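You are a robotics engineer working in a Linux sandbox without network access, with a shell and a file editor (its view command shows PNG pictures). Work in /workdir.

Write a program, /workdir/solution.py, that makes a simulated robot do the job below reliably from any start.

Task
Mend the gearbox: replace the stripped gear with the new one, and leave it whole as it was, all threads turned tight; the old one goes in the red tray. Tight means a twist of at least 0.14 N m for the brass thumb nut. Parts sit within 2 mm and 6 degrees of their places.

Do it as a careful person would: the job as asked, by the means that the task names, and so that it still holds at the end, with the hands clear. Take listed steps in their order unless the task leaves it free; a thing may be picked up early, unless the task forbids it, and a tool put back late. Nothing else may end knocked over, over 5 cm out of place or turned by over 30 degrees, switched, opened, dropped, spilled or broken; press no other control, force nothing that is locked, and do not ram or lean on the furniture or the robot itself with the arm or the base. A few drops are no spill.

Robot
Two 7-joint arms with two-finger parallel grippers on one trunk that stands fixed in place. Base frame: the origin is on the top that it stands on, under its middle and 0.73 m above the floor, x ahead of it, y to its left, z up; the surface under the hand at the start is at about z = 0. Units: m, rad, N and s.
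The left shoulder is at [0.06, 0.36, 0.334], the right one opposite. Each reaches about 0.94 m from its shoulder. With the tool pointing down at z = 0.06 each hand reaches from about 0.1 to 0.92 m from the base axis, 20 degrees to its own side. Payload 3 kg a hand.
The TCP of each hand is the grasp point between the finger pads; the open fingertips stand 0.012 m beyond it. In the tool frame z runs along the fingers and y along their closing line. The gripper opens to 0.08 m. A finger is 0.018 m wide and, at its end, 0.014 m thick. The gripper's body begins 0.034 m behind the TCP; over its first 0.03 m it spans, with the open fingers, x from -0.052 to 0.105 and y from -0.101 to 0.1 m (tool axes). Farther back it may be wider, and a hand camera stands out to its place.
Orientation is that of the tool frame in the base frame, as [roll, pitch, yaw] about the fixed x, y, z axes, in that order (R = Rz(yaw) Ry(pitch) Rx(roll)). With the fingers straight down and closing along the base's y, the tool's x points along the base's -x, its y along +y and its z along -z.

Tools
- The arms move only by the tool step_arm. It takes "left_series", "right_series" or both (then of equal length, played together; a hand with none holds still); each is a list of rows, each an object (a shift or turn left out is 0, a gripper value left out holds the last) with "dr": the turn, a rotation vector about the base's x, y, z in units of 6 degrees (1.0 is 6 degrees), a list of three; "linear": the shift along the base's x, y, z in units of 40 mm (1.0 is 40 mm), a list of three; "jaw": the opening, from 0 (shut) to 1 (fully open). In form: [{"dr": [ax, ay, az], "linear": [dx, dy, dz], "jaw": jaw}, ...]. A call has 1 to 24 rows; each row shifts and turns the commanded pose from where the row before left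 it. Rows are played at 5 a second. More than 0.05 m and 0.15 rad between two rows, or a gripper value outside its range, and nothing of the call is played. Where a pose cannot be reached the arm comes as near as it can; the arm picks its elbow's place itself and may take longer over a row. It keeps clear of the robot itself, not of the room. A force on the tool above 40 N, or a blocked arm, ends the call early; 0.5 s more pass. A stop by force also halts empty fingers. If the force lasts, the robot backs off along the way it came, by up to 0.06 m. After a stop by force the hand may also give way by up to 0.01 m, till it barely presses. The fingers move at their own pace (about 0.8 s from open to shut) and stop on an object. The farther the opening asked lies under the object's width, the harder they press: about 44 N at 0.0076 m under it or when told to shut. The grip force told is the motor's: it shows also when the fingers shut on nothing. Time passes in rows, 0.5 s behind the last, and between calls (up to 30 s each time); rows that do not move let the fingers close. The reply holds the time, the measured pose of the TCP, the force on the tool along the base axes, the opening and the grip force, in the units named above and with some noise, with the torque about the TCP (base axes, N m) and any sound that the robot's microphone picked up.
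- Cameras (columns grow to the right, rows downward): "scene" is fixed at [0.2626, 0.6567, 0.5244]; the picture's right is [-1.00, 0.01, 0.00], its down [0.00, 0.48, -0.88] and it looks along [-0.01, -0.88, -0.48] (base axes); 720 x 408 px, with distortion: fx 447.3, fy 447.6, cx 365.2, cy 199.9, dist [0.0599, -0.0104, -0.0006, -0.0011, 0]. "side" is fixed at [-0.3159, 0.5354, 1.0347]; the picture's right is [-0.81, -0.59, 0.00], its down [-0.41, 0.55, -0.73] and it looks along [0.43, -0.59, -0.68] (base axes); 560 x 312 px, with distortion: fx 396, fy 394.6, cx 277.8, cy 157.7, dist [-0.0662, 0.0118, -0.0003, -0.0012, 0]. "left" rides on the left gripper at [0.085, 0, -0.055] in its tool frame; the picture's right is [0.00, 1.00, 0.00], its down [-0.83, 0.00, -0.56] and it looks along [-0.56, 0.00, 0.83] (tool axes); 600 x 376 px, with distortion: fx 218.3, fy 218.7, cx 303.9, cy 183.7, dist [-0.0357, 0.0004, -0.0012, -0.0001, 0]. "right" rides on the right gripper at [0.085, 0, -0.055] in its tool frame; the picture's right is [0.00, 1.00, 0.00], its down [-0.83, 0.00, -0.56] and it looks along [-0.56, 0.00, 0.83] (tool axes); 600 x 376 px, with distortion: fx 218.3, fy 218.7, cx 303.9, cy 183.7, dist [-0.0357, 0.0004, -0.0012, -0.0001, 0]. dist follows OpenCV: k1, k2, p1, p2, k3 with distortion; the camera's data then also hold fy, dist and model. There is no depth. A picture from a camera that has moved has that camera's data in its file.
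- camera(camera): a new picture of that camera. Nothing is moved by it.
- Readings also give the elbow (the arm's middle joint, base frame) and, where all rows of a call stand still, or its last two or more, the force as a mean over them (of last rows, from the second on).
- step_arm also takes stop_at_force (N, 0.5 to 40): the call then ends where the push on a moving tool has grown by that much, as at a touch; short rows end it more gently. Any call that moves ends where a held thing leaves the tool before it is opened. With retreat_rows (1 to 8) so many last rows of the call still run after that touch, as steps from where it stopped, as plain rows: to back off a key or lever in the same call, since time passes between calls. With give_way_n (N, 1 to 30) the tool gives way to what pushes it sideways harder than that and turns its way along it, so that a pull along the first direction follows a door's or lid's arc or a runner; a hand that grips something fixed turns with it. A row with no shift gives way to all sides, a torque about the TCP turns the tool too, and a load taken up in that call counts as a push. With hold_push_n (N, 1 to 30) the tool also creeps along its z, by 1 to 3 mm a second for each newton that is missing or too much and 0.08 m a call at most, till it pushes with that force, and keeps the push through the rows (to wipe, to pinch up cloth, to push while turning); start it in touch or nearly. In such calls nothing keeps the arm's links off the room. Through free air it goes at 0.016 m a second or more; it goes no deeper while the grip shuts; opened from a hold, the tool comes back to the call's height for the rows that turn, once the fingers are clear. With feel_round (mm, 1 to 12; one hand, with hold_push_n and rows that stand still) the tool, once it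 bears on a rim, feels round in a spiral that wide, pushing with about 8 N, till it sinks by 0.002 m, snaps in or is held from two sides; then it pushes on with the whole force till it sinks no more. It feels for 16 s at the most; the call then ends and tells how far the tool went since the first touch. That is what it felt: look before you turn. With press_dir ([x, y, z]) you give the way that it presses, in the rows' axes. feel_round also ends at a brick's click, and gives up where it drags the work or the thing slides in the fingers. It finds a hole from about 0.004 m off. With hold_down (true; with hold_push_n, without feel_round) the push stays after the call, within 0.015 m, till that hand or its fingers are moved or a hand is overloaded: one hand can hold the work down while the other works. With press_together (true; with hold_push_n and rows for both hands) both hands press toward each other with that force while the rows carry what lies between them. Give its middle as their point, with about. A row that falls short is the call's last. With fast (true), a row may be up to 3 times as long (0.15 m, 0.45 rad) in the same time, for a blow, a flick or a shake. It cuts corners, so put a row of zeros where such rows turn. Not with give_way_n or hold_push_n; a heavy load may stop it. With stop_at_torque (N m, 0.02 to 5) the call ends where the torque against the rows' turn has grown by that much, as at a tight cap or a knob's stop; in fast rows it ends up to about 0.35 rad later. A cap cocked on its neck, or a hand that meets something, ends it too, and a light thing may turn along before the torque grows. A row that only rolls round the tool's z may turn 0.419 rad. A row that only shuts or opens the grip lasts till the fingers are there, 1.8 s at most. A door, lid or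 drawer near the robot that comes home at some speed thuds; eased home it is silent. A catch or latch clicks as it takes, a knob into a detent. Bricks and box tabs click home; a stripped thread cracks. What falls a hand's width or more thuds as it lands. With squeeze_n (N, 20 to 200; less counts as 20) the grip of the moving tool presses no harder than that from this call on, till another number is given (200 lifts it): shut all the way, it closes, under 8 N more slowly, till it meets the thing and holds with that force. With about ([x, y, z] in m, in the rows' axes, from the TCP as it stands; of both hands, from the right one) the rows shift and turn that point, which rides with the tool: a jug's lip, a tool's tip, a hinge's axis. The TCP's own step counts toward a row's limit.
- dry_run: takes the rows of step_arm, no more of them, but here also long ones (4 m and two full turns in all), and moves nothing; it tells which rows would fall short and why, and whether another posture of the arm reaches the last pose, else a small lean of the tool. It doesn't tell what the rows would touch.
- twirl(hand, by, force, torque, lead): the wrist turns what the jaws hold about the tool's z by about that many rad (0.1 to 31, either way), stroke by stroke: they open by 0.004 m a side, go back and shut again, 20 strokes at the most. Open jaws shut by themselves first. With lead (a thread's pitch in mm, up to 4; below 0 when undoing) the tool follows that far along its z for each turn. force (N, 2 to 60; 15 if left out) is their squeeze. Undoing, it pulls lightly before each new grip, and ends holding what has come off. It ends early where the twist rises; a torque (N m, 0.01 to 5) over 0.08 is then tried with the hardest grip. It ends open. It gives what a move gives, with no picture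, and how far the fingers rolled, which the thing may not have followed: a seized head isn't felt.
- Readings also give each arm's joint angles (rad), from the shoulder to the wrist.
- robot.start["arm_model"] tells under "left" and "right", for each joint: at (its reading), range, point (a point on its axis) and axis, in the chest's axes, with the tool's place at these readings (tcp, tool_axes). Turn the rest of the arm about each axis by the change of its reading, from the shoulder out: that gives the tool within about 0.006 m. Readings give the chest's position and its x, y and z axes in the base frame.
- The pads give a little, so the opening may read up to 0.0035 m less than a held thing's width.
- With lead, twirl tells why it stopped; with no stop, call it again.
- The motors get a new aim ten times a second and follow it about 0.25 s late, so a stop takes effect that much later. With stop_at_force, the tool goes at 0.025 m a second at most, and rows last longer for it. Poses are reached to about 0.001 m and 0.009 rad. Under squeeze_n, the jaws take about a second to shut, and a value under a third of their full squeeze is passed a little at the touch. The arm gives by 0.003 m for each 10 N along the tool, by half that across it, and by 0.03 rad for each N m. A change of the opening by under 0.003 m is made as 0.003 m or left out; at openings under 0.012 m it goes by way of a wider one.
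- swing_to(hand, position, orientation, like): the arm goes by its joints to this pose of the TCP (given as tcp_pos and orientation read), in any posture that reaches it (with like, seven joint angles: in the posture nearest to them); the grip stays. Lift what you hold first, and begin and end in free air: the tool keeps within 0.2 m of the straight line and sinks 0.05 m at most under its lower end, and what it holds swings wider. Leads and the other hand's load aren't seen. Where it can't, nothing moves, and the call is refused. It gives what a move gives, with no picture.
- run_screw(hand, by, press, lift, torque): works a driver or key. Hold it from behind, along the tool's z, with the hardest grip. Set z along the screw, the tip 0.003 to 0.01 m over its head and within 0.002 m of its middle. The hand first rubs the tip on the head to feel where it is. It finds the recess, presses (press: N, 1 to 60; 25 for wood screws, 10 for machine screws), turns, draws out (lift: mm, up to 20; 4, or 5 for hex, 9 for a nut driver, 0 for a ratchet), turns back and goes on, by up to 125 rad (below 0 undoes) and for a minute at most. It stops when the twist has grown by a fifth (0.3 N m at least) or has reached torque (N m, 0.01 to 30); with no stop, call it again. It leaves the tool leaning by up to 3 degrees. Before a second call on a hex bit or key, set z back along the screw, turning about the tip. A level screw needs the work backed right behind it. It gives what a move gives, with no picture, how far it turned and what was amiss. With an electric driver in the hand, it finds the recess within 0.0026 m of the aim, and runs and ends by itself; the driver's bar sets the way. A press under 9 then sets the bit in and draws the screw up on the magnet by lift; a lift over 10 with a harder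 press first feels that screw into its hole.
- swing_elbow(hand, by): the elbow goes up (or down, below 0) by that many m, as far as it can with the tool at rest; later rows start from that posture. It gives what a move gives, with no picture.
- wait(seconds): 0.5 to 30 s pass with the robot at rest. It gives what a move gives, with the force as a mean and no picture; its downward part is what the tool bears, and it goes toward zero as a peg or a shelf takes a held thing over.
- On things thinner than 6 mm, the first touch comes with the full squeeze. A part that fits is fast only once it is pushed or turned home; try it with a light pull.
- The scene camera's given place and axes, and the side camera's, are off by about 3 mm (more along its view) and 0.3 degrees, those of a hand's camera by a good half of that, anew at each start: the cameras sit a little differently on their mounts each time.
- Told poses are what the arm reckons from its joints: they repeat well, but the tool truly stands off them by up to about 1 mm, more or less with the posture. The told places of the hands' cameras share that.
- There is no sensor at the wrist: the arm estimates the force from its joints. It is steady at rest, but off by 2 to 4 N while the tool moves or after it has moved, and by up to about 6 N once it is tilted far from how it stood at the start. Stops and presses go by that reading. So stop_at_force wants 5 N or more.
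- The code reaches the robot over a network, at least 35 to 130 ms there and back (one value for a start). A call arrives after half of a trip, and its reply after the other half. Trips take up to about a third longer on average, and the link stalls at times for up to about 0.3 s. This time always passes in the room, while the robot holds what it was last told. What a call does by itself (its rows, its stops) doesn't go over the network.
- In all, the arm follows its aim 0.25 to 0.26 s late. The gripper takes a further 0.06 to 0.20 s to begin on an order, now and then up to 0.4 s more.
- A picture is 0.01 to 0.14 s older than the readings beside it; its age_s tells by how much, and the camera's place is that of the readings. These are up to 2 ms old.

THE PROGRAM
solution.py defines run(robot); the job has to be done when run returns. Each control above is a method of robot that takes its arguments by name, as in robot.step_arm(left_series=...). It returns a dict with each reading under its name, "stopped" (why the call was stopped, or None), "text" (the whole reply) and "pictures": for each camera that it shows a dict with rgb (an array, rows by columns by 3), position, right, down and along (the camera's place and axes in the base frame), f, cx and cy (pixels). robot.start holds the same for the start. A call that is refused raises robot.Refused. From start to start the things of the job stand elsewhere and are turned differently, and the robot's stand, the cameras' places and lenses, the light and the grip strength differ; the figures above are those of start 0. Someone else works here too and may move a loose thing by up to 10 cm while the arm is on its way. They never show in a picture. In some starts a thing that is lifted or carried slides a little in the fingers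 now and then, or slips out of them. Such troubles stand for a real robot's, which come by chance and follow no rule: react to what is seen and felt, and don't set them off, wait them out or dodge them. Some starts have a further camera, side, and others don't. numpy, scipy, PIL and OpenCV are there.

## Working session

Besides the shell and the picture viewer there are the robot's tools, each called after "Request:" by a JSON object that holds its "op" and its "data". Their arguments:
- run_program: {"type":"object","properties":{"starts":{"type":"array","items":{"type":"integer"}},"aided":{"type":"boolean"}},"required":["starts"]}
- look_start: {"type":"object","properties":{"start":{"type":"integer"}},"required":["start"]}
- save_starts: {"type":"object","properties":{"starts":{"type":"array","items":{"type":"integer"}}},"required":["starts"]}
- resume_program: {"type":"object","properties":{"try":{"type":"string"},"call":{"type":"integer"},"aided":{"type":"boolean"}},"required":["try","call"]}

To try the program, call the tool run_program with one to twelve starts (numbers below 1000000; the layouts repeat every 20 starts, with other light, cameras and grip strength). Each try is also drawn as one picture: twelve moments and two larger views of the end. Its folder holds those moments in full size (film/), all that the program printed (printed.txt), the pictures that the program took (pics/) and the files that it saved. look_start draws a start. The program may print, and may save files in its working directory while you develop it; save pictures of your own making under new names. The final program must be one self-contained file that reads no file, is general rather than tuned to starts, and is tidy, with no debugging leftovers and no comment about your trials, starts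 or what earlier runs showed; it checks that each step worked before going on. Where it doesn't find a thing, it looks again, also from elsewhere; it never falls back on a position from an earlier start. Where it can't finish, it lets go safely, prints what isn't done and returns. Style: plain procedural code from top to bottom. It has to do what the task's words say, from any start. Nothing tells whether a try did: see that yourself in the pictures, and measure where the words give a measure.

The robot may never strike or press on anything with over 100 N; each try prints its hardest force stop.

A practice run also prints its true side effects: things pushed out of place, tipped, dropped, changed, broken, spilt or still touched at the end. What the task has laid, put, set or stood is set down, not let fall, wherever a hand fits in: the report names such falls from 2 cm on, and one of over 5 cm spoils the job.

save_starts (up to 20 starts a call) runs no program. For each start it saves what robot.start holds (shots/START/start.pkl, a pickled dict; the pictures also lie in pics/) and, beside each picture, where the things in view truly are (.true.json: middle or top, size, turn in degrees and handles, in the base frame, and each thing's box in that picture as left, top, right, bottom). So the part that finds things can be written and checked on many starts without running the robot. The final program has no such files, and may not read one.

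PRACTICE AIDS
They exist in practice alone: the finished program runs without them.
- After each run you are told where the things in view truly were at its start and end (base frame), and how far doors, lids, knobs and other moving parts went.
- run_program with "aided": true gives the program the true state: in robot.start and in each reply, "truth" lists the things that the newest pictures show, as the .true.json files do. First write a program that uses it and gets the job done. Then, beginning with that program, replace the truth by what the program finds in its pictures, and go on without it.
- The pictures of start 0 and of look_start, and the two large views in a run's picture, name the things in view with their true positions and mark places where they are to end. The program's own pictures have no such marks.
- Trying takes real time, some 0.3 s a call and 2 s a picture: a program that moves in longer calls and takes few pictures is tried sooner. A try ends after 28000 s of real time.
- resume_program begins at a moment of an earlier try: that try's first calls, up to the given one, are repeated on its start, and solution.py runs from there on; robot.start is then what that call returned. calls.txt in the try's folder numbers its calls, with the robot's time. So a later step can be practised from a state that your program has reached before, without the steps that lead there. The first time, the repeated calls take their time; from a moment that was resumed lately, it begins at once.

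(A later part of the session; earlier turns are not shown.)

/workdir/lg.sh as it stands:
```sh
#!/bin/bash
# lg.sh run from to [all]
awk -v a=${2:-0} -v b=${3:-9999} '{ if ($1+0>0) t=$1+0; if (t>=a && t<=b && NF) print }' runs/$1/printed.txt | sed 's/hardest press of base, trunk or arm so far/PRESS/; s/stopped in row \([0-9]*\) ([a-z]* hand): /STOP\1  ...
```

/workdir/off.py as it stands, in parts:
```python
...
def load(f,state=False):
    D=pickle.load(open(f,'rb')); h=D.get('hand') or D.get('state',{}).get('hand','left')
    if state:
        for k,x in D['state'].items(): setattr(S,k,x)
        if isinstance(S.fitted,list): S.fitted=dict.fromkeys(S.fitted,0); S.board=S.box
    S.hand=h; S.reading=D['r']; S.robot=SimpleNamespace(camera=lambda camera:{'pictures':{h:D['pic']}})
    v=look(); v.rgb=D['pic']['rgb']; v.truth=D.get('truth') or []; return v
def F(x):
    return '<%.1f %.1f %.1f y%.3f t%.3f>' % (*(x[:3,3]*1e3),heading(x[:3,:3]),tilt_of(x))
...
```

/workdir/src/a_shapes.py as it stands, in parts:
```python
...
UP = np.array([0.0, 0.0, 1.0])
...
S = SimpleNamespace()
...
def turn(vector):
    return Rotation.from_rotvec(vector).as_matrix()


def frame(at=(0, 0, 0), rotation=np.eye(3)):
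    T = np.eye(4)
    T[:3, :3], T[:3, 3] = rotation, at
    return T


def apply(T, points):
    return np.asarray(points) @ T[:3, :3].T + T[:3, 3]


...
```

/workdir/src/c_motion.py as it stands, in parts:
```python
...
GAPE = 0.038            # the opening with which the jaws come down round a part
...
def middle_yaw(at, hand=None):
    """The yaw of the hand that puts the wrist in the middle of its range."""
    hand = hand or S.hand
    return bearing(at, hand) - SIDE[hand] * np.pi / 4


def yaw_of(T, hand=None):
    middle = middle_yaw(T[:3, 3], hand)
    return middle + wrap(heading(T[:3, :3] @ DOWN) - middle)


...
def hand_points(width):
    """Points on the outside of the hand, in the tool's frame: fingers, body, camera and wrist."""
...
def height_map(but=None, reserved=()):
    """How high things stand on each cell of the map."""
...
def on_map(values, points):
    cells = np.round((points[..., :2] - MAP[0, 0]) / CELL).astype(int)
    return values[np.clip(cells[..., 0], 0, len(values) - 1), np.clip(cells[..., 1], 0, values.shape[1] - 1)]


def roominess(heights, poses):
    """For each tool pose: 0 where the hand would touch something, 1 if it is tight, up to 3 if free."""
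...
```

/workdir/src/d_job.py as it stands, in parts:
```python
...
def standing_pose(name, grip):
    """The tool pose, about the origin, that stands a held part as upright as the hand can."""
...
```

Request:
{"op": "run_program", "data": {"starts": [0,6,13,1], "aided": true}}

```text
start 0: the program ran to its end; ended at 1159 s after 3862 calls; force stops 0; side effects: pressed on wallx- with the arm or base; picture: runs/018_start0/film.png
truly, at the start (base frame, m): gear middle [0.239, -0.315, 0.025], turned 171.0 degrees; gearbox lid middle [0.263, -0.114, 0.076], turned -90.0 degrees; brass thumb nut middle [0.309, -0.091, 0.076], turned -90.0 degrees; brass thumb nut middle [0.217, -0.143, 0.076], turned -90.0 degrees; swing knob middle [0.253, -0.103, 0.104], turned -90.0 degrees; scrap top [0.263, 0.152, 0.013], turned -90.0 degrees; gearbox leaflet middle [0.476, -0.083, 0.133], turned -90.0 degrees; yellow t-shirt middle [0.479, -0.503, 0.035], its own corners (two of the hem, then the upper outer ends) [[0.56, -0.507, 0.002], [0.484, -0.526, 0.001], [0.463, -0.405, 0.001], [0.54, -0.576, 0.003]], the middle of its top edge [0.388, -0.45, 0.002], 17% lying open; motor on its stand middle [0.26, -0.049, 0.061], turned -90.0 degrees
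truly, at the end (base frame, m): gear middle [0.239, -0.315, 0.025], turned 171.0 degrees; gearbox lid middle [0.323, -0.268, 0.02], turned -40.0 degrees; brass thumb nut middle [0.292, -0.387, 0.016], turned -38.0 degrees; brass thumb nut middle [0.189, -0.238, 0.016], turned -60.0 degrees; swing knob middle [0.248, -0.223, 0.022], turned 75.0 degrees; stripped gear middle [0.266, 0.15, 0.029], turned -159.0 degrees; scrap top [0.263, 0.152, 0.013], turned -90.0 degrees
> lag -88.0 F [0.1, 0.0, 0.2] M -0.01 w 79.9 0.0 hardest press of base, trunk or arm so far: 165 N
1152.8 .     play 1 <239.6 -318.4 252.4 y0.543 t0.350v> lag 0.4 F [-0.1, -1.0, 1.1] M 0.03 w 79.9 0.0 hardest press of base, trunk or arm so far: 165 N
1154.6 . straighten [0.848, -1.018, -0.632, 3.032, -0.517, 1.45, 0.209] -> [0.248, -0.941, 0.07, 3.011, -0.037, 1.41, -0.25] None
1156.7 .     play 7 <239.7 -317.9 309.9 y0.002 t0.002v> lag -0.1 F [-1.1, -1.0, 0.9] M -0.11 w 79.9 0.0 hardest press of base, trunk or arm so far: 165 N
1159.2 .     play 9 <499.8 -360.2 560.3 y0.001 t0.004v> lag 0.3 F [-0.1, -0.6, 0.5] M -0.02 w 79.9 0.0 hardest press of base, trunk or arm so far: 165 N

start 6: the program ran to its end; ended at 827 s after 615 calls; force stops 0; side effects: pressed on wallx- with the arm or base; picture: runs/018_start6/film.png
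truly, at the start (base frame, m): gear middle [0.298, -0.208, 0.025], turned -139.0 degrees; gearbox lid middle [0.263, 0.036, 0.076], turned -90.0 degrees; brass thumb nut middle [0.309, 0.059, 0.076], turned -90.0 degrees; brass thumb nut middle [0.217, 0.007, 0.076], turned -90.0 degrees; swing knob middle [0.253, 0.047, 0.104], turned -90.0 degrees; scrap top [0.263, 0.302, 0.013], turned -90.0 degrees; blue shorts middle [0.502, 0.433, 0.033], its own corners (two of the hem, then the upper outer ends) [[0.554, 0.424, 0.001], [0.549, 0.541, 0.001], [0.441, 0.555, 0.003], [0.414, 0.406, 0.003]], the middle of its top edge [0.486, 0.511, 0.001], 18% lying open; gearbox leaflet middle [0.517, 0.083, 0.133], turned -93.0 degrees; red tray middle [0.263, 0.302, 0.02], turned -90.0 degrees; motor on its stand middle [0.26, 0.101, 0.061], turned -90.0 degrees; yellow t-shirt middle [0.479, -0.353, 0.035], its own corners (two of the hem, then the upper outer ends) [[0.56, -0.358, 0.002], [0.484, -0.376, 0.001], [0.463, -0.255, 0.001], [0.54, -0.426, 0.003]], the middle of its top edge [0.387, -0.3, 0.002], 17% lying open; repair board middle [0.263, 0.042, 0.005], turned -90.0 degrees
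truly, at the end (base frame, m): gear middle [0.298, -0.208, 0.025], turned -139.0 degrees; gearbox lid middle [0.263, -0.118, 0.02], turned 134.0 degrees; brass thumb nut middle [0.188, -0.148, 0.016], turned -54.0 degrees; brass thumb nut middle [0.338, -0.073, 0.016], turned 81.0 degrees; swing knob middle [0.188, -0.087, 0.022], turned 176.0 degrees; stripped gear middle [0.262, 0.305, 0.029], turned 28.0 degrees; scrap top [0.263, 0.302, 0.013], turned -90.0 degrees; repair board middle [0.263, 0.042, 0.005], turned -90.0 degrees; yellow t-shirt middle [0.479, -0.353, 0.035], its own corners (two of the hem, then the upper outer ends) [[0.56, -0.358, 0.002], [0.484, -0.376, 0.001], [0.463, -0.255, 0.001], [0.54, -0.426, 0.003]], the middle of its top edge [0.387, -0.3, 0.002], 17% lying open; motor on its stand middle [0.26, 0.101, 0.061], turned -90.0 degrees; gearbox leaflet middle [0.517, 0.083, 0.133], turned -93.0 degrees
m was blocked; the commanded pose is now the measured
 825.8 .     play 10 <278.0 -181.9 214.2 y1.067 t0.183v> lag 0.0 F [0.5, 0.1, -1.0] M -0.26 w 79.9 0.1 the right forearm leant on something, up to 29 N hardest press of base, trunk or arm so far: 425 N stopped in row 2 (right hand): the arm was blocked (forearm on something outside); the com
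 826.7 .     play 9 <277.4 -182.1 214.4 y1.053 t0.183v> lag 0.0 F [0.8, 0.1, -0.9] M -0.19 w 79.9 0.0 the right forearm leant on something, up to 29 N hardest press of base, trunk or arm so far: 425 N stopped in row 2 (right hand): the arm was blocked (forearm on something outside); the com
Setback: the hand did not get where it was sent.

start 13: the program ran to its end; ended at 1048 s after 1583 calls; force stops 1, the hardest at 42 N; side effects: pressed on wallx- with the arm or base; picture: runs/018_start13/film.png
truly, at the start (base frame, m): gear middle [0.233, -0.178, 0.025], turned -141.0 degrees; gearbox lid middle [0.263, -0.064, 0.076], turned -90.0 degrees; brass thumb nut middle [0.309, -0.041, 0.076], turned -90.0 degrees; brass thumb nut middle [0.217, -0.093, 0.076], turned -90.0 degrees; swing knob middle [0.253, -0.053, 0.104], turned -90.0 degrees; scrap top [0.263, 0.202, 0.013], turned -90.0 degrees; gearbox leaflet middle [0.483, -0.122, 0.133], turned -92.0 degrees; yellow t-shirt middle [0.479, -0.453, 0.035], its own corners (two of the hem, then the upper outer ends) [[0.56, -0.458, 0.002], [0.484, -0.476, 0.001], [0.463, -0.355, 0.001], [0.54, -0.526, 0.003]], the middle of its top edge [0.387, -0.4, 0.002], 17% lying open; blue shorts middle [0.502, 0.333, 0.033], its own corners (two of the hem, then the upper outer ends) [[0.554, 0.324, 0.001], [0.549, 0.441, 0.001], [0.441, 0.455, 0.003], [0.414, 0.306, 0.003]], the middle of its top edge [0.486, 0.411, 0.001], 18% lying open; motor on its stand middle [0.26, 0.001, 0.061], turned -90.0 degrees; red tray middle [0.263, 0.202, 0.02], turned -90.0 degrees
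truly, at the end (base frame, m): gear middle [0.248, -0.173, 0.025], turned -157.0 degrees; gearbox lid middle [0.248, -0.254, 0.02], turned 109.0 degrees; brass thumb nut middle [0.292, -0.337, 0.016], turned -36.0 degrees; brass thumb nut middle [0.337, -0.262, 0.016], turned 90.0 degrees; swing knob middle [0.338, -0.188, 0.022], turned -35.0 degrees; stripped gear middle [0.264, 0.197, 0.029], turned 26.0 degrees; scrap top [0.263, 0.202, 0.013], turned -90.0 degrees
3, 2.978, 1.581, 0.922, -1.735] -> [-0.054, -1.091, 1.136, 3.032, 1.089, 1.14, -1.515] None
1042.6 .     play 12 <247.7 -171.9 309.4 y-0.008 t0.004v> lag -0.6 F [-2.5, -0.6, -0.8] M -0.12 w 38.5 0.2 hardest press of base, trunk or arm so far: 105 N
1043.5 .     play 1 <247.8 -172.0 339.4 y-0.004 t0.004v> lag -0.4 F [-2.6, 0.0, -1.9] M -0.08 w 38.5 0.0 hardest press of base, trunk or arm so far: 105 N
1045.5 . straighten [-0.302, -1.484, 0.86, 2.817, 0.86, 1.695, -0.049] -> [0.401, -1.019, 0.33, 2.827, 0.291, 1.316, 0.504] None
1048.1 .     play 9 <500.3 -360.6 559.8 y-0.000 t0.004v> lag -0.2 F [-2.4, -0.2, 0.3] M -0.06 w 38.5 0.0 hardest press of base, trunk or arm so far: 105 N

start 1: the program ran to its end; ended at 425 s after 313 calls; force stops 0; side effects: none; picture: runs/018_start1/film.png
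truly, at the start (base frame, m): gear middle [0.152, -0.224, 0.016], turned 31.0 degrees; gearbox lid middle [0.263, -0.064, 0.076], turned -90.0 degrees; brass thumb nut middle [0.309, -0.041, 0.076], turned -90.0 degrees; brass thumb nut middle [0.217, -0.093, 0.076], turned -90.0 degrees; swing knob middle [0.253, -0.053, 0.104], turned -90.0 degrees; scrap top [0.263, 0.202, 0.013], turned -90.0 degrees; yellow t-shirt middle [0.479, -0.453, 0.035], its own corners (two of the hem, then the upper outer ends) [[0.56, -0.457, 0.002], [0.484, -0.476, 0.001], [0.463, -0.355, 0.001], [0.54, -0.526, 0.003]], the middle of its top edge [0.388, -0.4, 0.002], 17% lying open; blue shorts middle [0.502, 0.333, 0.033], its own corners (two of the hem, then the upper outer ends) [[0.554, 0.324, 0.001], [0.549, 0.441, 0.001], [0.441, 0.456, 0.003], [0.414, 0.306, 0.003]], the middle of its top edge [0.485, 0.411, 0.001], 18% lying open; gearbox leaflet middle [0.501, -0.069, 0.133], turned -97.0 degrees
truly, at the end (base frame, m): gear middle [0.138, -0.154, 0.016], turned 30.0 degrees; gearbox lid middle [0.223, -0.194, 0.02], turned 94.0 degrees; brass thumb nut middle [0.293, -0.262, 0.016], turned -33.0 degrees; brass thumb nut middle [0.292, -0.323, 0.016], turned -34.0 degrees; swing knob middle [0.338, -0.187, 0.022], turned -35.0 degrees; stripped gear middle [0.28, -0.156, 0.027], turned -116.0 degrees; scrap top [0.263, 0.202, 0.013], turned -90.0 degrees
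9.6 y-0.001 t0.448v> w 79.8 
 417.3 ...     play 3 <360.2 39.1 299.4 y-0.001 t0.447v> lag -0.6 F [-0.2, 1.2, 1.9] M 0.12 w 79.8 0.0
 417.3 ... look 47 <360.2 39.1 299.4 y-0.001 t0.447v> w 79.8 
 417.3 ... blobs (#46 #47) old gear None -> () 
 419.3 ...     play 3 <279.4 -40.0 300.3 y-0.001 t0.445v> lag 0.3 F [1.1, 2.1, 0.2] M 0.03 w 79.8 0.0
 419.3 ... look 48 <279.4 -40.0 300.3 y-0.001 t0.445v> w 79.8 
 420.6 ...     play 3 <280.3 -139.8 300.5 y-0.002 t0.447v> lag 0.5 F [0.0, 1.1, 0.4] M 0.03 w 79.8 0.0
 420.6 ... look 49 <280.3 -139.8 300.5 y-0.002 t0.447v> w 79.8 
 420.6 ... blobs (#48 #49) old gear None -> () 
Setback: the old gear was not found.
 420.6  ===== w
 420.6  rest
```

```bash
cd /workdir && for s in 0 6 13 1; do echo "== $s"; ./lg.sh 018_start$s 0 9999 | grep -E '=====|Setback|choose_grasp|Not done' | head -40 | cut -c1-150; done
```

```text
== 0
 0.0 ===== w
 3.2 ===== get_bearings new gear
 42.9 ===== lay_aside knob
 79.1 ===== lay_aside first nut
 173.4 ===== lay_aside second nut
 266.9 ===== lay_aside lid
 288.2 ===== discard old gear
 338.2 ===== put_on new gear
Setback: there is no way to reach the place.
Setback: the new gear was not found.
Setback: the new gear was not found.
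Setback: the new gear was not found.
Setback: the new gear was not found.
Setback: the new gear was not found.
Not done: put the new gear in; put the lid on; tighten the first nut; tighten the second nut; press the knob on.
1141.2 ===== <lambda>
1141.2 ===== w
== 6
 0.0 ===== w
 3.0 ===== get_bearings new gear
 39.6 ===== lay_aside knob
 70.6 ===== lay_aside first nut
 167.4 ===== lay_aside second nut
 264.1 ===== lay_aside lid
 286.6 ===== discard old gear
 337.2 ===== put_on new gear
 337.2 . choose_grasp new gear left -> (right <297.2 -207.7 40.2 y0.525 t0.000v>) 
Setback: the hand did not get where it was sent.
Setback: there is no way to reach the place.
Setback: the new gear was not found.
Setback: the new gear was not found.
Setback: the new gear was not found.
Setback: the new gear was not found.
Not done: put the new gear in; put the lid on; tighten the first nut; tighten the second nut; press the knob on.
 809.9 ===== <lambda>
 809.9 ===== w
Setback: the hand did not get where it was sent.
Setback: the hand did not get where it was sent.
Setback: the hand did not get where it was sent.
Setback: the hand did not get where it was sent.
Setback: the hand did not get where it was sent.
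Setback: the hand did not get where it was sent.
== 13
 0.0 ===== w
 2.4 ===== get_bearings new gear
 28.8 ===== lay_aside knob
 54.0 ===== lay_aside first nut
 153.1 ===== lay_aside second nut
 245.0 ===== lay_aside lid
 268.9 ===== discard old gear
 318.9 ===== put_on new gear
 318.9 . choose_grasp new gear left -> (right <232.9 -174.7 37.5 y1.601 t0.300v>) 
Setback: the new gear is not where it was seen.
 346.4 . choose_grasp new gear left -> (right <286.3 -159.9 39.6 y1.717 t0.000v>) 
 378.4 . choose_grasp new gear left -> (right <249.0 -172.3 39.6 y1.567 t0.000v>) 
 407.4 . choose_grasp new gear left -> (right <248.0 -171.8 39.7 y1.571 t0.000v>) 
 435.1 . choose_grasp new gear left -> (right <248.7 -172.8 39.6 y1.567 t0.000v>) 
 462.9 . choose_grasp new gear left -> (right <248.9 -171.8 39.6 y1.569 t0.000v>) 
Setback: the new gear could not be taken squarely.
 491.3 . choose_grasp new gear left -> (right <249.5 -172.5 39.7 y1.566 t0.000v>) 
 521.1 . choose_grasp new gear left -> (right <249.4 -172.4 39.6 y1.566 t0.000v>) 
 550.4 . choose_grasp new gear left -> (right <248.2 -172.6 39.6 y1.568 t0.000v>) 
 579.1 . choose_grasp new gear left -> (right <248.5 -172.4 39.7 y1.568 t0.000v>) 
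 609.0 . choose_grasp new gear left -> (right <248.7 -172.2 39.6 y1.569 t0.000v>) 
Setback: the new gear could not be taken squarely.
 639.8 . choose_grasp new gear left -> (right <248.5 -171.9 39.6 y1.570 t0.000v>) 
 668.1 . choose_grasp new gear left -> (right <248.9 -173.0 39.7 y1.566 t0.000v>) 
 692.8 . choose_grasp new gear left -> (right <248.9 -172.1 39.7 y1.568 t0.000v>) 
 721.1 . choose_grasp new gear left -> (right <248.5 -172.6 39.7 y1.568 t0.000v>) 
 747.9 . choose_grasp new gear left -> (right <249.1 -172.7 39.6 y1.566 t0.000v>) 
Setback: the new gear could not be taken squarely.
 774.8 . choose_grasp new gear left -> (right <249.2 -171.7 39.6 y1.568 t0.000v>) 
 798.8 . choose_grasp new gear left -> (right <248.9 -171.9 39.6 y1.569 t0.000v>) 
 829.2 . choose_grasp new gear left -> (right <249.4 -172.4 39.6 y1.566 t0.000v>) 
 857.4 . choose_grasp new gear left -> (right <248.8 -172.2 39.6 y1.568 t0.000v>) 
 885.9 . choose_grasp new gear left -> (right <249.1 -173.1 39.6 y1.565 t0.000v>) 
Setback: the new gear could not be taken squarely.
 908.9 . choose_grasp new gear left -> (right <249.4 -172.0 39.6 y1.567 t0.000v>) 
 932.0 . choose_grasp new gear left -> (right <248.6 -172.9 39.6 y1.567 t0.000v>) 
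 960.7 . choose_grasp new gear left -> (right <249.1 -172.9 39.6 y1.565 t0.000v>) 
 983.5 . choose_grasp new gear left -> (right <248.6 -172.7 39.6 y1.567 t0.000v>) 
1010.8 . choose_grasp new gear left -> (right <249.3 -172.1 39.6 y1.567 t0.000v>) 
Setback: the new gear could not be taken squarely.
== 1
 0.0 ===== w
 2.2 ===== get_bearings new gear
 85.6 ===== lay_aside knob
 113.3 ===== lay_aside first nut
 212.5 ===== lay_aside second nut
 303.7 ===== lay_aside lid
 328.4 ===== discard old gear
Setback: there is no way to reach the place.
Setback: there is no way to reach the place.
Setback: there is no way to reach the place.
Setback: there is no way to reach the place.
Setback: there is no way to reach the place.
Setback: there is no way to reach the place.
Not done: put the old gear in the red tray; put the new gear in; put the lid on; tighten the first nut; tighten the second nut; press the knob on.
 368.0 ===== <lambda>
Setback: the old gear was not found.
 420.6 ===== w
```

```bash
cd /workdir && ./lg.sh 018_start1 2 86 | grep -v -E 'in_reach|fit <' | cut -c1-170 | head -60; echo; ./lg.sh 018_start1 328 375 | grep -v -E 'in_reach|fit <|recognise' | cut -c1-220 | head -60
```

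```text
 2.2 ===== get_bearings new gear
 2.2 find_gearbox
 4.9 . look 1 <361.2 -39.4 300.5 y0.002 t0.445v> w 80.1 
 6.2 . look 2 <360.4 -140.3 300.8 y-0.000 t0.445v> w 80.1 
 6.2 find_gearbox -> (#1 #2) cpu 1.1
 6.2 calibrate (#1 #2)
 9.5 . look 3 <252.1 -52.6 150.1 y0.278 t0.004v> w 80.1 knob[253, -53, 104] y-90.0 t0
 11.0 . look 4 <252.2 -52.8 149.8 y-1.226 t0.006v> w 80.1 knob[253, -53, 104] y-90.0 t0
 13.2 . look 5 <251.3 -53.2 149.7 y-2.720 t0.003v> w 80.1 knob[253, -53, 104] y-90.0 t0
 15.8 . straighten [0.55, 0.066, 0.576, 2.55, -0.063, 0.534, -1.539] -> [0.548, -0.021, 0.59, 2.539, 0.028, 0.618, -1.604] None
 18.5 . look 6 <251.4 -53.0 150.6 y2.060 t0.003v> w 80.1 knob[253, -53, 104] y-90.0 t0
 18.5 see_tray (#1 #2) -> True 
 18.5 search new gear (#1 #2)
 21.0 . blobs (#1 #2) new gear None -> ([160.0, -216.0, 32.0] [236.0, 48.0, 32.0] [280.0, -76.0, 32.0] [368.0, -200.0, 112.0] [140.0, -236.0, 8.0]) 
 21.0 . recognise new gear [160.0, -216.0, 32.0] -> (<152.7 -223.6 1.8 y0.006 t0.018> 1.601)
 21.0 . recognise new gear [236.0, 48.0, 32.0] -> (<240.0 44.0 37.0 y0.000 t0.000> 0.4357)
 21.0 . recognise new gear [280.0, -76.0, 32.0] -> (<275.0 -77.7 57.3 y3.139 t0.028v> 0.9764)
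 21.0 . recognise new gear [368.0, -200.0, 112.0] -> (<376.6 -202.4 107.1 y3.138 t0.045v> 0.6361)
 21.0 . recognise new gear [140.0, -236.0, 8.0] -> (<152.1 -224.0 0.5 y0.005 t0.017> 1.587)
 21.0 . inspect new gear [152.7, -223.4, 12.8]
 28.8 .. straighten [0.52, 0.065, 0.607, 2.552, -0.073, 0.534, -3.03] -> [0.517, -0.024, 0.623, 2.541, 0.024, 0.616, -3.1] None
 32.8 .. straighten [0.517, -0.024, 0.623, 2.541, 0.024, 0.616, -3.1] -> [1.08, -0.086, 0.058, 2.522, 0.007, 0.702, -3.089] None
 39.1 .. look 7 <152.7 -223.7 85.5 y-1.400 t0.299v> w 80.1 
 44.3 .. look 8 <152.8 -223.4 86.0 y-2.999 t0.300v> w 80.1 
 44.3 .. blobs (#7 #8) new gear [152.7, -223.4, 12.8] -> ([200.0, -196.0, 104.0] [216.0, -228.0, 96.0] [120.0, -328.0, 8.0] [152.0, -216.0, 8.0] [116.0, -280.0, 32.0]) 
 44.3 .. recognise new gear [200.0, -196.0, 104.0] -> (<185.0 -185.8 103.4 y-0.818 t1.541> 0.5756)
 44.3 .. recognise new gear [216.0, -228.0, 96.0] -> (<233.1 -228.6 103.7 y2.542 t1.570> 0.6862)
 44.3 .. recognise new gear [120.0, -328.0, 8.0] -> (<117.1 -334.2 2.3 y0.000 t0.001> 0.5098)
 44.3 .. recognise new gear [152.0, -216.0, 8.0] -> (<150.4 -211.7 2.5 y-0.002 t0.008> 0.8038)
 44.3 .. recognise new gear [116.0, -280.0, 32.0] -> (<120.4 -279.1 36.2 y1.835 t1.603> 0.5095)
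 44.3 . inspect -> False cpu 5.1
 44.3 . inspect new gear [152.1, -223.9, 11.5]
 54.9 .. look 9 <152.3 -223.8 85.3 y-1.405 t0.302v> w 80.1 
 60.1 .. look 10 <152.6 -223.6 85.2 y-3.002 t0.302v> w 80.1 
 60.1 .. blobs (#9 #10) new gear [152.1, -223.9, 11.5] -> ([140.0, -156.0, 16.0] [200.0, -196.0, 104.0] [216.0, -228.0, 96.0] [124.0, -328.0, 16.0] [120.0, -280.0, 32.0])
 60.1 .. recognise new gear [140.0, -156.0, 16.0] -> (<136.9 -153.1 7.4 y-0.012 t0.111> 0.8918)
 60.1 .. recognise new gear [200.0, -196.0, 104.0] -> (<203.6 -203.9 104.8 y2.323 t1.604> 0.5777)
 60.1 .. recognise new gear [216.0, -228.0, 96.0] -> (<229.6 -231.4 103.9 y2.090 t1.569> 0.7241)
 60.1 .. recognise new gear [124.0, -328.0, 16.0] -> (<117.6 -343.2 14.5 y3.141 t0.007v> 0.4145)
 60.1 .. recognise new gear [120.0, -280.0, 32.0] -> (<120.8 -279.0 38.7 y1.781 t1.617> 0.5018)
 60.1 . inspect -> False cpu 5.0
 72.1 . look 11 <360.6 -39.7 299.0 y0.001 t0.449v> w 80.1 
 73.4 . look 12 <359.7 -139.7 299.8 y-0.001 t0.447v> w 80.1 
 73.4 . blobs (#11 #12) new gear None -> ([148.0, -156.0, 32.0] [280.0, -80.0, 32.0] [224.0, -40.0, 8.0] [432.0, -528.0, 32.0] [232.0, 76.0, 8.0]) 
 73.4 . recognise new gear [148.0, -156.0, 32.0] -> (<139.5 -154.7 2.9 y0.002 t0.021> 1.491)
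 73.4 . recognise new gear [280.0, -80.0, 32.0] -> (<256.2 -79.7 47.8 y0.011 t1.588> 0.928)
 73.4 . recognise new gear [224.0, -40.0, 8.0] -> (<224.0 -38.0 -19.0 y0.000 t0.000> 0.3781)
 73.4 . recognise new gear [432.0, -528.0, 32.0] -> (<434.5 -510.4 30.3 y0.005 t0.079> 0.5312)
 73.4 . recognise new gear [232.0, 76.0, 8.0] -> (<228.0 82.0 -19.0 y0.000 t0.000> 0.413)
 73.4 . inspect new gear [139.4, -154.4, 13.9]
 82.8 .. look 13 <139.3 -153.0 84.9 y-1.808 t0.006v> w 80.1 gear[138, -154, 16] y30.0 t0
 85.6 .. look 14 <139.6 -154.0 84.3 y-0.205 t0.002v> w 80.1 gear[138, -154, 16] y30.0 t0
 85.6 .. blobs (#13 #14) new gear [139.4, -154.4, 13.9] -> ([136.0, -156.0, 8.0] [148.0, -108.0, 80.0] [132.0, -200.0, 80.0] [116.0, -116.0, 112.0] [192.0, -176.0, 80.0])
 85.6 .. recognise new gear [136.0, -156.0, 8.0] -> (<137.5 -154.1 0.2 y-0.007 t0.010> 1.662)
 85.6 .. recognise new gear [148.0, -108.0, 80.0] -> (<146.7 -105.8 77.9 y-0.002 t0.043> 0.511)
 85.6 .. recognise new gear [132.0, -200.0, 80.0] -> (<129.3 -196.2 79.8 y-1.231 t1.577> 0.6296)
 85.6 .. recognise new gear [116.0, -116.0, 112.0] -> (<123.4 -103.9 114.2 y-2.531 t1.575> 0.595)
 85.6 .. recognise new gear [192.0, -176.0, 80.0] -> (<204.0 -185.5 91.1 y2.130 t1.588> 0.8473)
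 85.6 . inspect -> True cpu 4.8
 85.6 ===== lay_aside knob

 328.4 .. look 26 <232.5 -202.5 63.0 y2.124 t0.005v> w 38.1 lid[222, -192, 20] y92.0 t0
 328.4 .. still_there lid #26 -> True 
 328.4 ===== discard old gear
 328.4 rest
 339.0 calibrate
 346.0 . look 27 <253.3 -52.3 151.6 y-2.280 t0.003v> w 80.1 
 347.5 . look 28 <252.9 -52.8 149.9 y2.496 t0.004v> w 80.1 
 348.9 . look 29 <252.7 -52.6 149.5 y0.995 t0.005v> w 80.1 
 350.4 . look 30 <253.1 -52.4 150.9 y-0.508 t0.002v> w 80.1 
 352.4 take_off old gear right
 355.3 . straighten [0.552, -0.201, 0.504, 2.836, 0.204, 0.492, 1.368] -> [0.932, -0.279, 0.089, 2.829, 0.042, 0.593, 1.484] None
 360.1 . look 31 <252.7 -52.2 132.7 y2.093 t0.004v> w 38.5 old[253, -52, 67] y-90.0 t0
 368.0 look 32 <254.2 -52.6 140.7 y2.091 t0.003v> w 12.6 held old gear <253.9 -52.2 109.6 y-0.001 t0.003> old[254, -52, 125] y-85.0 t0
 368.0 held_squarely #32 -> True 
Setback: there is no way to reach the place.
 368.0 look 33 <254.2 -52.6 140.7 y2.091 t0.003v> w 12.6 held old gear <253.9 -52.2 109.6 y-0.001 t0.003> old[254, -52, 125] y-85.0 t0
 368.0 held_squarely #33 -> True 
Setback: there is no way to reach the place.
 368.0 look 34 <254.2 -52.6 140.7 y2.091 t0.003v> w 12.6 held old gear <253.9 -52.2 109.6 y-0.001 t0.003> old[254, -52, 125] y-85.0 t0
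 368.0 held_squarely #34 -> True 
Setback: there is no way to reach the place.
 368.0 look 35 <254.2 -52.6 140.7 y2.091 t0.003v> w 12.6 held old gear <253.9 -52.2 109.6 y-0.001 t0.003> old[254, -52, 125] y-85.0 t0
 368.0 held_squarely #35 -> True 
Setback: there is no way to reach the place.
 368.0 look 36 <254.2 -52.6 140.7 y2.091 t0.003v> w 12.6 held old gear <253.9 -52.2 109.6 y-0.001 t0.003> old[254, -52, 125] y-85.0 t0
 368.0 held_squarely #36 -> True 
Setback: there is no way to reach the place.
 368.0 look 37 <254.2 -52.6 140.7 y2.091 t0.003v> w 12.6 held old gear <253.9 -52.2 109.6 y-0.001 t0.003> old[254, -52, 125] y-85.0 t0
 368.0 held_squarely #37 -> True 
Setback: there is no way to reach the place.
Not done: put the old gear in the red tray; put the new gear in; put the lid on; tighten the first nut; tighten the second nut; press the knob on.
 368.0 ===== <lambda>
 368.0 set_down
 368.0 . choose_spot -> <277.9 -158.3 40.2 y1.533 t0.000v> 
 371.9 . look 38 <278.9 -158.6 111.0 y1.538 t0.002v> w 12.6 held old gear <279.0 -158.1 79.9 y-0.554 t0.005> old[279, -158, 96] y-117.0 t0
 371.9 . held_squarely #38 -> True 
 371.9 . still_there knob #38 -> True 
 371.9 . still_there lid #38 -> True 
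 371.9 . stand <277.9 -158.3 40.2 y1.533 t0.000v>
```

```bash
cd /workdir && python3 - <<'E'
import pickle
for r,n in (('018_start1',32),('018_start13',29)):
    D=pickle.load(open(f'runs/{r}/v0{n}.pkl','rb'))
    print({k:v for k,v in D['r'].items() if 'joint' in k or 'elbow' in k or 'tcp' in k}, D['state']['tray'][:3,3], D['state']['held'])
E
./lg.sh 018_start1 326 369 all | cut -c1-200 | grep -v 'fit <' | head -50 | tail -42
```

```text
{'left_tcp_pos': [0.4998, 0.3602, 0.5592], 'left_joint angles': [0.372, -0.353, -0.29, 1.841, -0.099, 1.642, 0.089], 'left_elbow': [0.0358, 0.3949, 0.658], 'right_tcp_pos': [0.2542, -0.0526, 0.1407], 'right_joint angles': [1.267, -0.15, -0.281, 2.84, -0.093, 0.449, -1.021], 'right_elbow': [0.0909, -0.3368, 0.6579], "right joints allow a turn about the tool's z of": [3.142, -3.316]} [0.264 0.196 0.   ] old gear
{'left_tcp_pos': [0.5002, 0.361, 0.5596], 'left_joint angles': [0.665, -0.4, -0.508, 1.838, -0.19, 1.655, 0.178], 'left_elbow': [0.04, 0.4261, 0.6531], 'right_tcp_pos': [0.2329, -0.1743, 0.0969], 'right_joint angles': [0.801, -0.18, 0.086, 3.012, -0.342, 0.572, -0.408], 'right_elbow': [0.072, -0.338, 0.6599], "right joints allow a turn about the tool's z of": [2.618, -3.316]} [0.266 0.204 0.   ] None
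 328.4 .. look 26 <232.5 -202.5 63.0 y2.124 t0.005v> w 38.1 lid[222, -192, 20] y92.0 t0
 328.4 .. still_there lid #26 -> True 
 328.4 ===== discard old gear
 328.4 rest
 339.0 calibrate
 346.0 . look 27 <253.3 -52.3 151.6 y-2.280 t0.003v> w 80.1 
 347.5 . look 28 <252.9 -52.8 149.9 y2.496 t0.004v> w 80.1 
 348.9 . look 29 <252.7 -52.6 149.5 y0.995 t0.005v> w 80.1 
 350.4 . look 30 <253.1 -52.4 150.9 y-0.508 t0.002v> w 80.1 
 352.4 take_off old gear right
 353.2 . play 1 <253.3 -52.3 150.6 y-0.503 t0.002v> lag 0.1 F [0.9, -0.9, -0.5] M -0.04 w 38.5 0.1
 354.0 . play 1 <252.7 -53.3 180.1 y-0.501 t0.002v> lag -0.4 F [0.8, 0.0, -2.0] M -0.16 w 38.5 0.0
 355.3 . straighten [0.552, -0.201, 0.504, 2.836, 0.204, 0.492, 1.368] -> [0.932, -0.279, 0.089, 2.829, 0.042, 0.593, 1.484] None
 360.1 . play 21 <252.7 -52.2 132.7 y2.093 t0.004v> lag 0.7 F [1.1, -0.5, -1.0] M 0.04 w 38.5 0.1
 360.1 . look 31 <252.7 -52.2 132.7 y2.093 t0.004v> w 38.5 old[253, -52, 67] y-90.0 t0
 361.0 . play 1 <252.7 -52.8 117.3 y2.091 t0.004v> lag 0.3 F [1.3, -0.3, 0.3] M 0.09 w 38.5 0.0
 363.2 . play 8 <253.9 -52.5 82.2 y2.091 t0.003v> lag 0.2 F [0.0, 0.6, 0.2] M 0.1 w 38.5 0.1
 364.4 . play 1 <253.5 -53.1 82.1 y2.091 t0.004v> lag 0.1 F [-1.1, -1.1, 0.4] M 0.08 w 12.6 38.5
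 368.0 . play 15 <254.2 -52.6 140.7 y2.091 t0.003v> lag 0.7 F [1.2, 0.9, -1.4] M -0.24 w 12.6 37.7
 368.0 look 32 <254.2 -52.6 140.7 y2.091 t0.003v> w 12.6 held old gear <253.9 -52.2 109.6 y-0.001 t0.003> old[254, -52, 125] y-85.0 t0
 368.0 held_squarely #32 -> True 
Setback: there is no way to reach the place.
 368.0 look 33 <254.2 -52.6 140.7 y2.091 t0.003v> w 12.6 held old gear <253.9 -52.2 109.6 y-0.001 t0.003> old[254, -52, 125] y-85.0 t0
 368.0 held_squarely #33 -> True 
Setback: there is no way to reach the place.
 368.0 look 34 <254.2 -52.6 140.7 y2.091 t0.003v> w 12.6 held old gear <253.9 -52.2 109.6 y-0.001 t0.003> old[254, -52, 125] y-85.0 t0
 368.0 held_squarely #34 -> True 
Setback: there is no way to reach the place.
 368.0 look 35 <254.2 -52.6 140.7 y2.091 t0.003v> w 12.6 held old gear <253.9 -52.2 109.6 y-0.001 t0.003> old[254, -52, 125] y-85.0 t0
 368.0 held_squarely #35 -> True 
Setback: there is no way to reach the place.
 368.0 look 36 <254.2 -52.6 140.7 y2.091 t0.003v> w 12.6 held old gear <253.9 -52.2 109.6 y-0.001 t0.003> old[254, -52, 125] y-85.0 t0
 368.0 held_squarely #36 -> True 
Setback: there is no way to reach the place.
 368.0 look 37 <254.2 -52.6 140.7 y2.091 t0.003v> w 12.6 held old gear <253.9 -52.2 109.6 y-0.001 t0.003> old[254, -52, 125] y-85.0 t0
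 368.0 held_squarely #37 -> True 
Setback: there is no way to reach the place.
Not done: put the old gear in the red tray; put the new gear in; put the lid on; tighten the first nut; tighten the second nut; press the knob on.
 368.0 ===== <lambda>
 368.0 set_down
 368.0 .. in_reach <277.9 -158.3 40.2 y1.533 t0.000v> right -> True 
 368.0 . choose_spot -> <277.9 -158.3 40.2 y1.533 t0.000v> 
```

View /workdir/runs/018_start1/film.png

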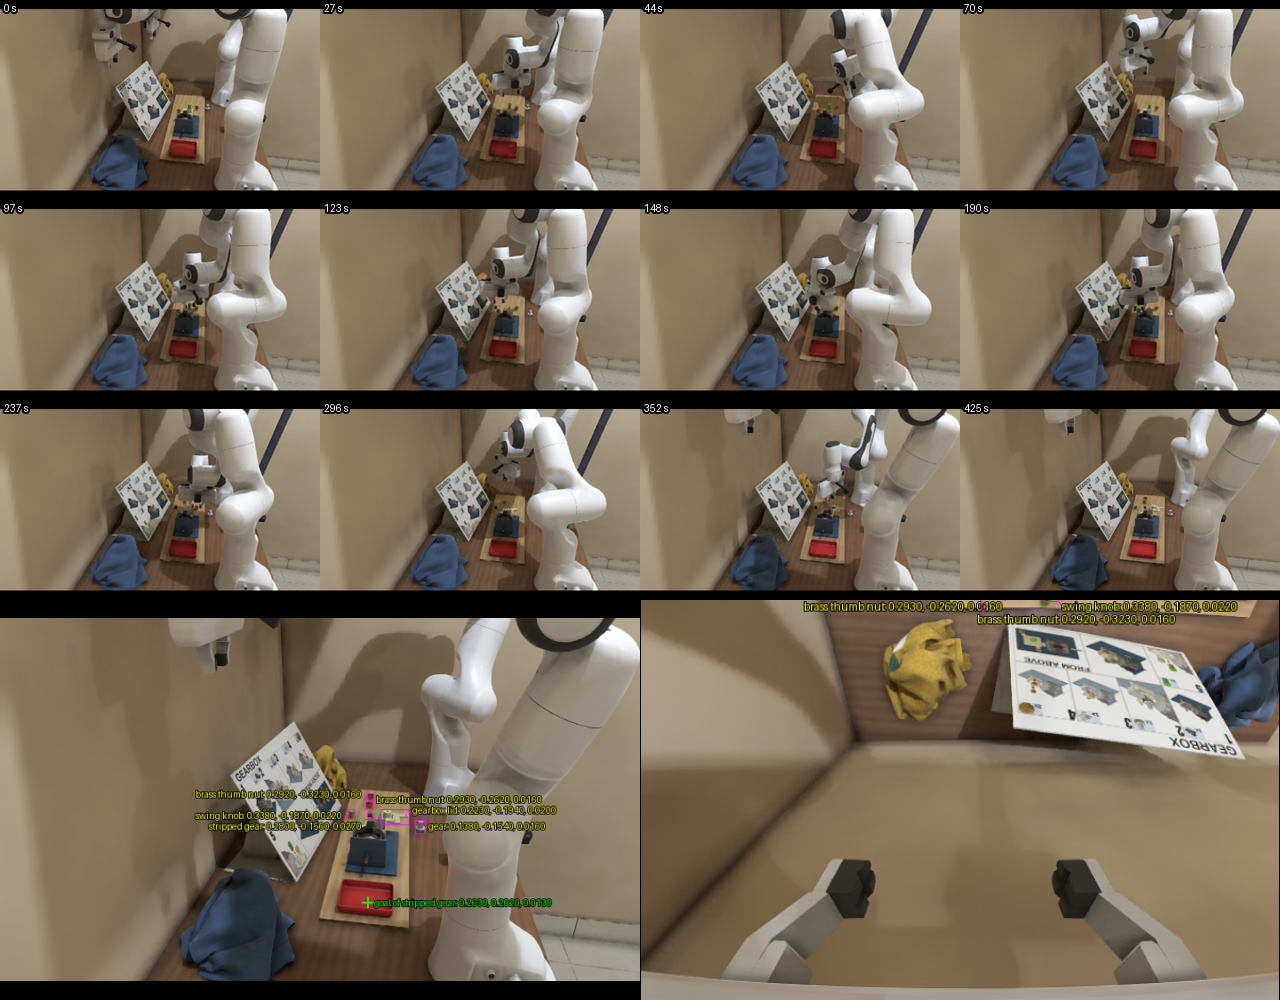

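```bash
cd /workdir && cat > /tmp/t.py <<'E'
exec(open('/workdir/off.py').read())
v=load('runs/018_start1/v032.pkl',True)
print(F(S.tray),F(S.box),S.grip, {k:F(T) for k,T in S.loose.items()})
name='old gear'
at, offsets = apply(S.tray, 0.013 * UP), np.linspace(-2, 2, 21)
print(standing_pose(name,S.grip))
options = np.array([frame(at, turn((middle_yaw(at) + offset) * UP)) @ standing_pose(name, S.grip) for offset in offsets])
H=height_map()
print(roominess(H, options))
for T in options[::2]:
    p=apply(T,hand_points(GAPE)); d=p[:,2]-on_map(cv2.dilate(H,np.ones((5,5),np.uint8)),p); k=d.argmin(); print(yaw_of(T),d[k],hand_points(GAPE)[k],p[k]*1e3)
cv2.imwrite('/tmp/a.png',cv2.resize((H*2000).astype(np.uint8)[50:220,150:520],None,fx=3,fy=3,interpolation=0))
E
python3 /tmp/t.py
```

```text
<264.0 196.0 0.0 y0.000 t0.000> <253.5 -52.6 -0.0 y-0.001 t0.000> [[ 0.5  -0.87 -0.   -0.  ]
 [-0.87 -0.5   0.    0.  ]
 [-0.   -0.   -1.    0.03]
 [ 0.    0.    0.    1.  ]] {'new gear': '<137.5 -154.1 -0.0 y-0.007 t0.000>', 'knob': '<337.6 -187.7 8.9 y0.956 t0.000>', 'first nut': '<292.4 -262.0 8.8 y2.112 t0.000>', 'second nut': '<291.7 -323.3 8.9 y2.308 t0.000>', 'lid': '<232.8 -202.4 8.6 y-3.113 t0.000>'}
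[[-1.    0.    0.   -0.  ]
 [ 0.    1.    0.    0.  ]
 [-0.    0.   -1.    0.03]
 [ 0.    0.    0.    1.  ]]
[0 0 0 0 0 0 0 0 0 0 0 0 0 0 0 0 0 0 0 0 0]
0.004538324388939863 -0.03783456324132517 [ 0.04 -0.1  -0.03] [228.01  92.84  74.16]
0.4045383243889398 -0.03783456324132517 [ 0.04 -0.09 -0.03] [266.52  97.49  74.16]
0.8045383243889397 -0.03783456324132517 [ 0.04 -0.1  -0.03] [312.93  98.31  74.16]
1.20453832438894 -0.03683456324220161 [ 0.11  0.   -0.03] [225.52  95.67  75.16]
1.6045383243889404 -0.03683456324220161 [ 0.11  0.   -0.03] [267.63  88.61  75.16]
2.00453832438894 -0.03683456324220161 [ 0.11  0.   -0.03] [309.16  98.49  75.16]
2.40453832438894 -0.03783456324132517 [ 0.04  0.1  -0.03] [221.77  95.23  74.16]
2.8045383243889397 -0.03783456324132517 [ 0.04  0.09 -0.03] [268.13  97.54  74.16]
3.20453832438894 -0.03783456324132517 [ 0.04  0.1  -0.03] [306.86  95.5   74.16]
3.6045383243889404 -0.037834563240732644 [-0.01  0.1  -0.03] [299.67  98.69  74.16]
4.00453832438894 -0.03783456324043638 [-0.04  0.1  -0.03] [319.14 102.02  74.16]
```

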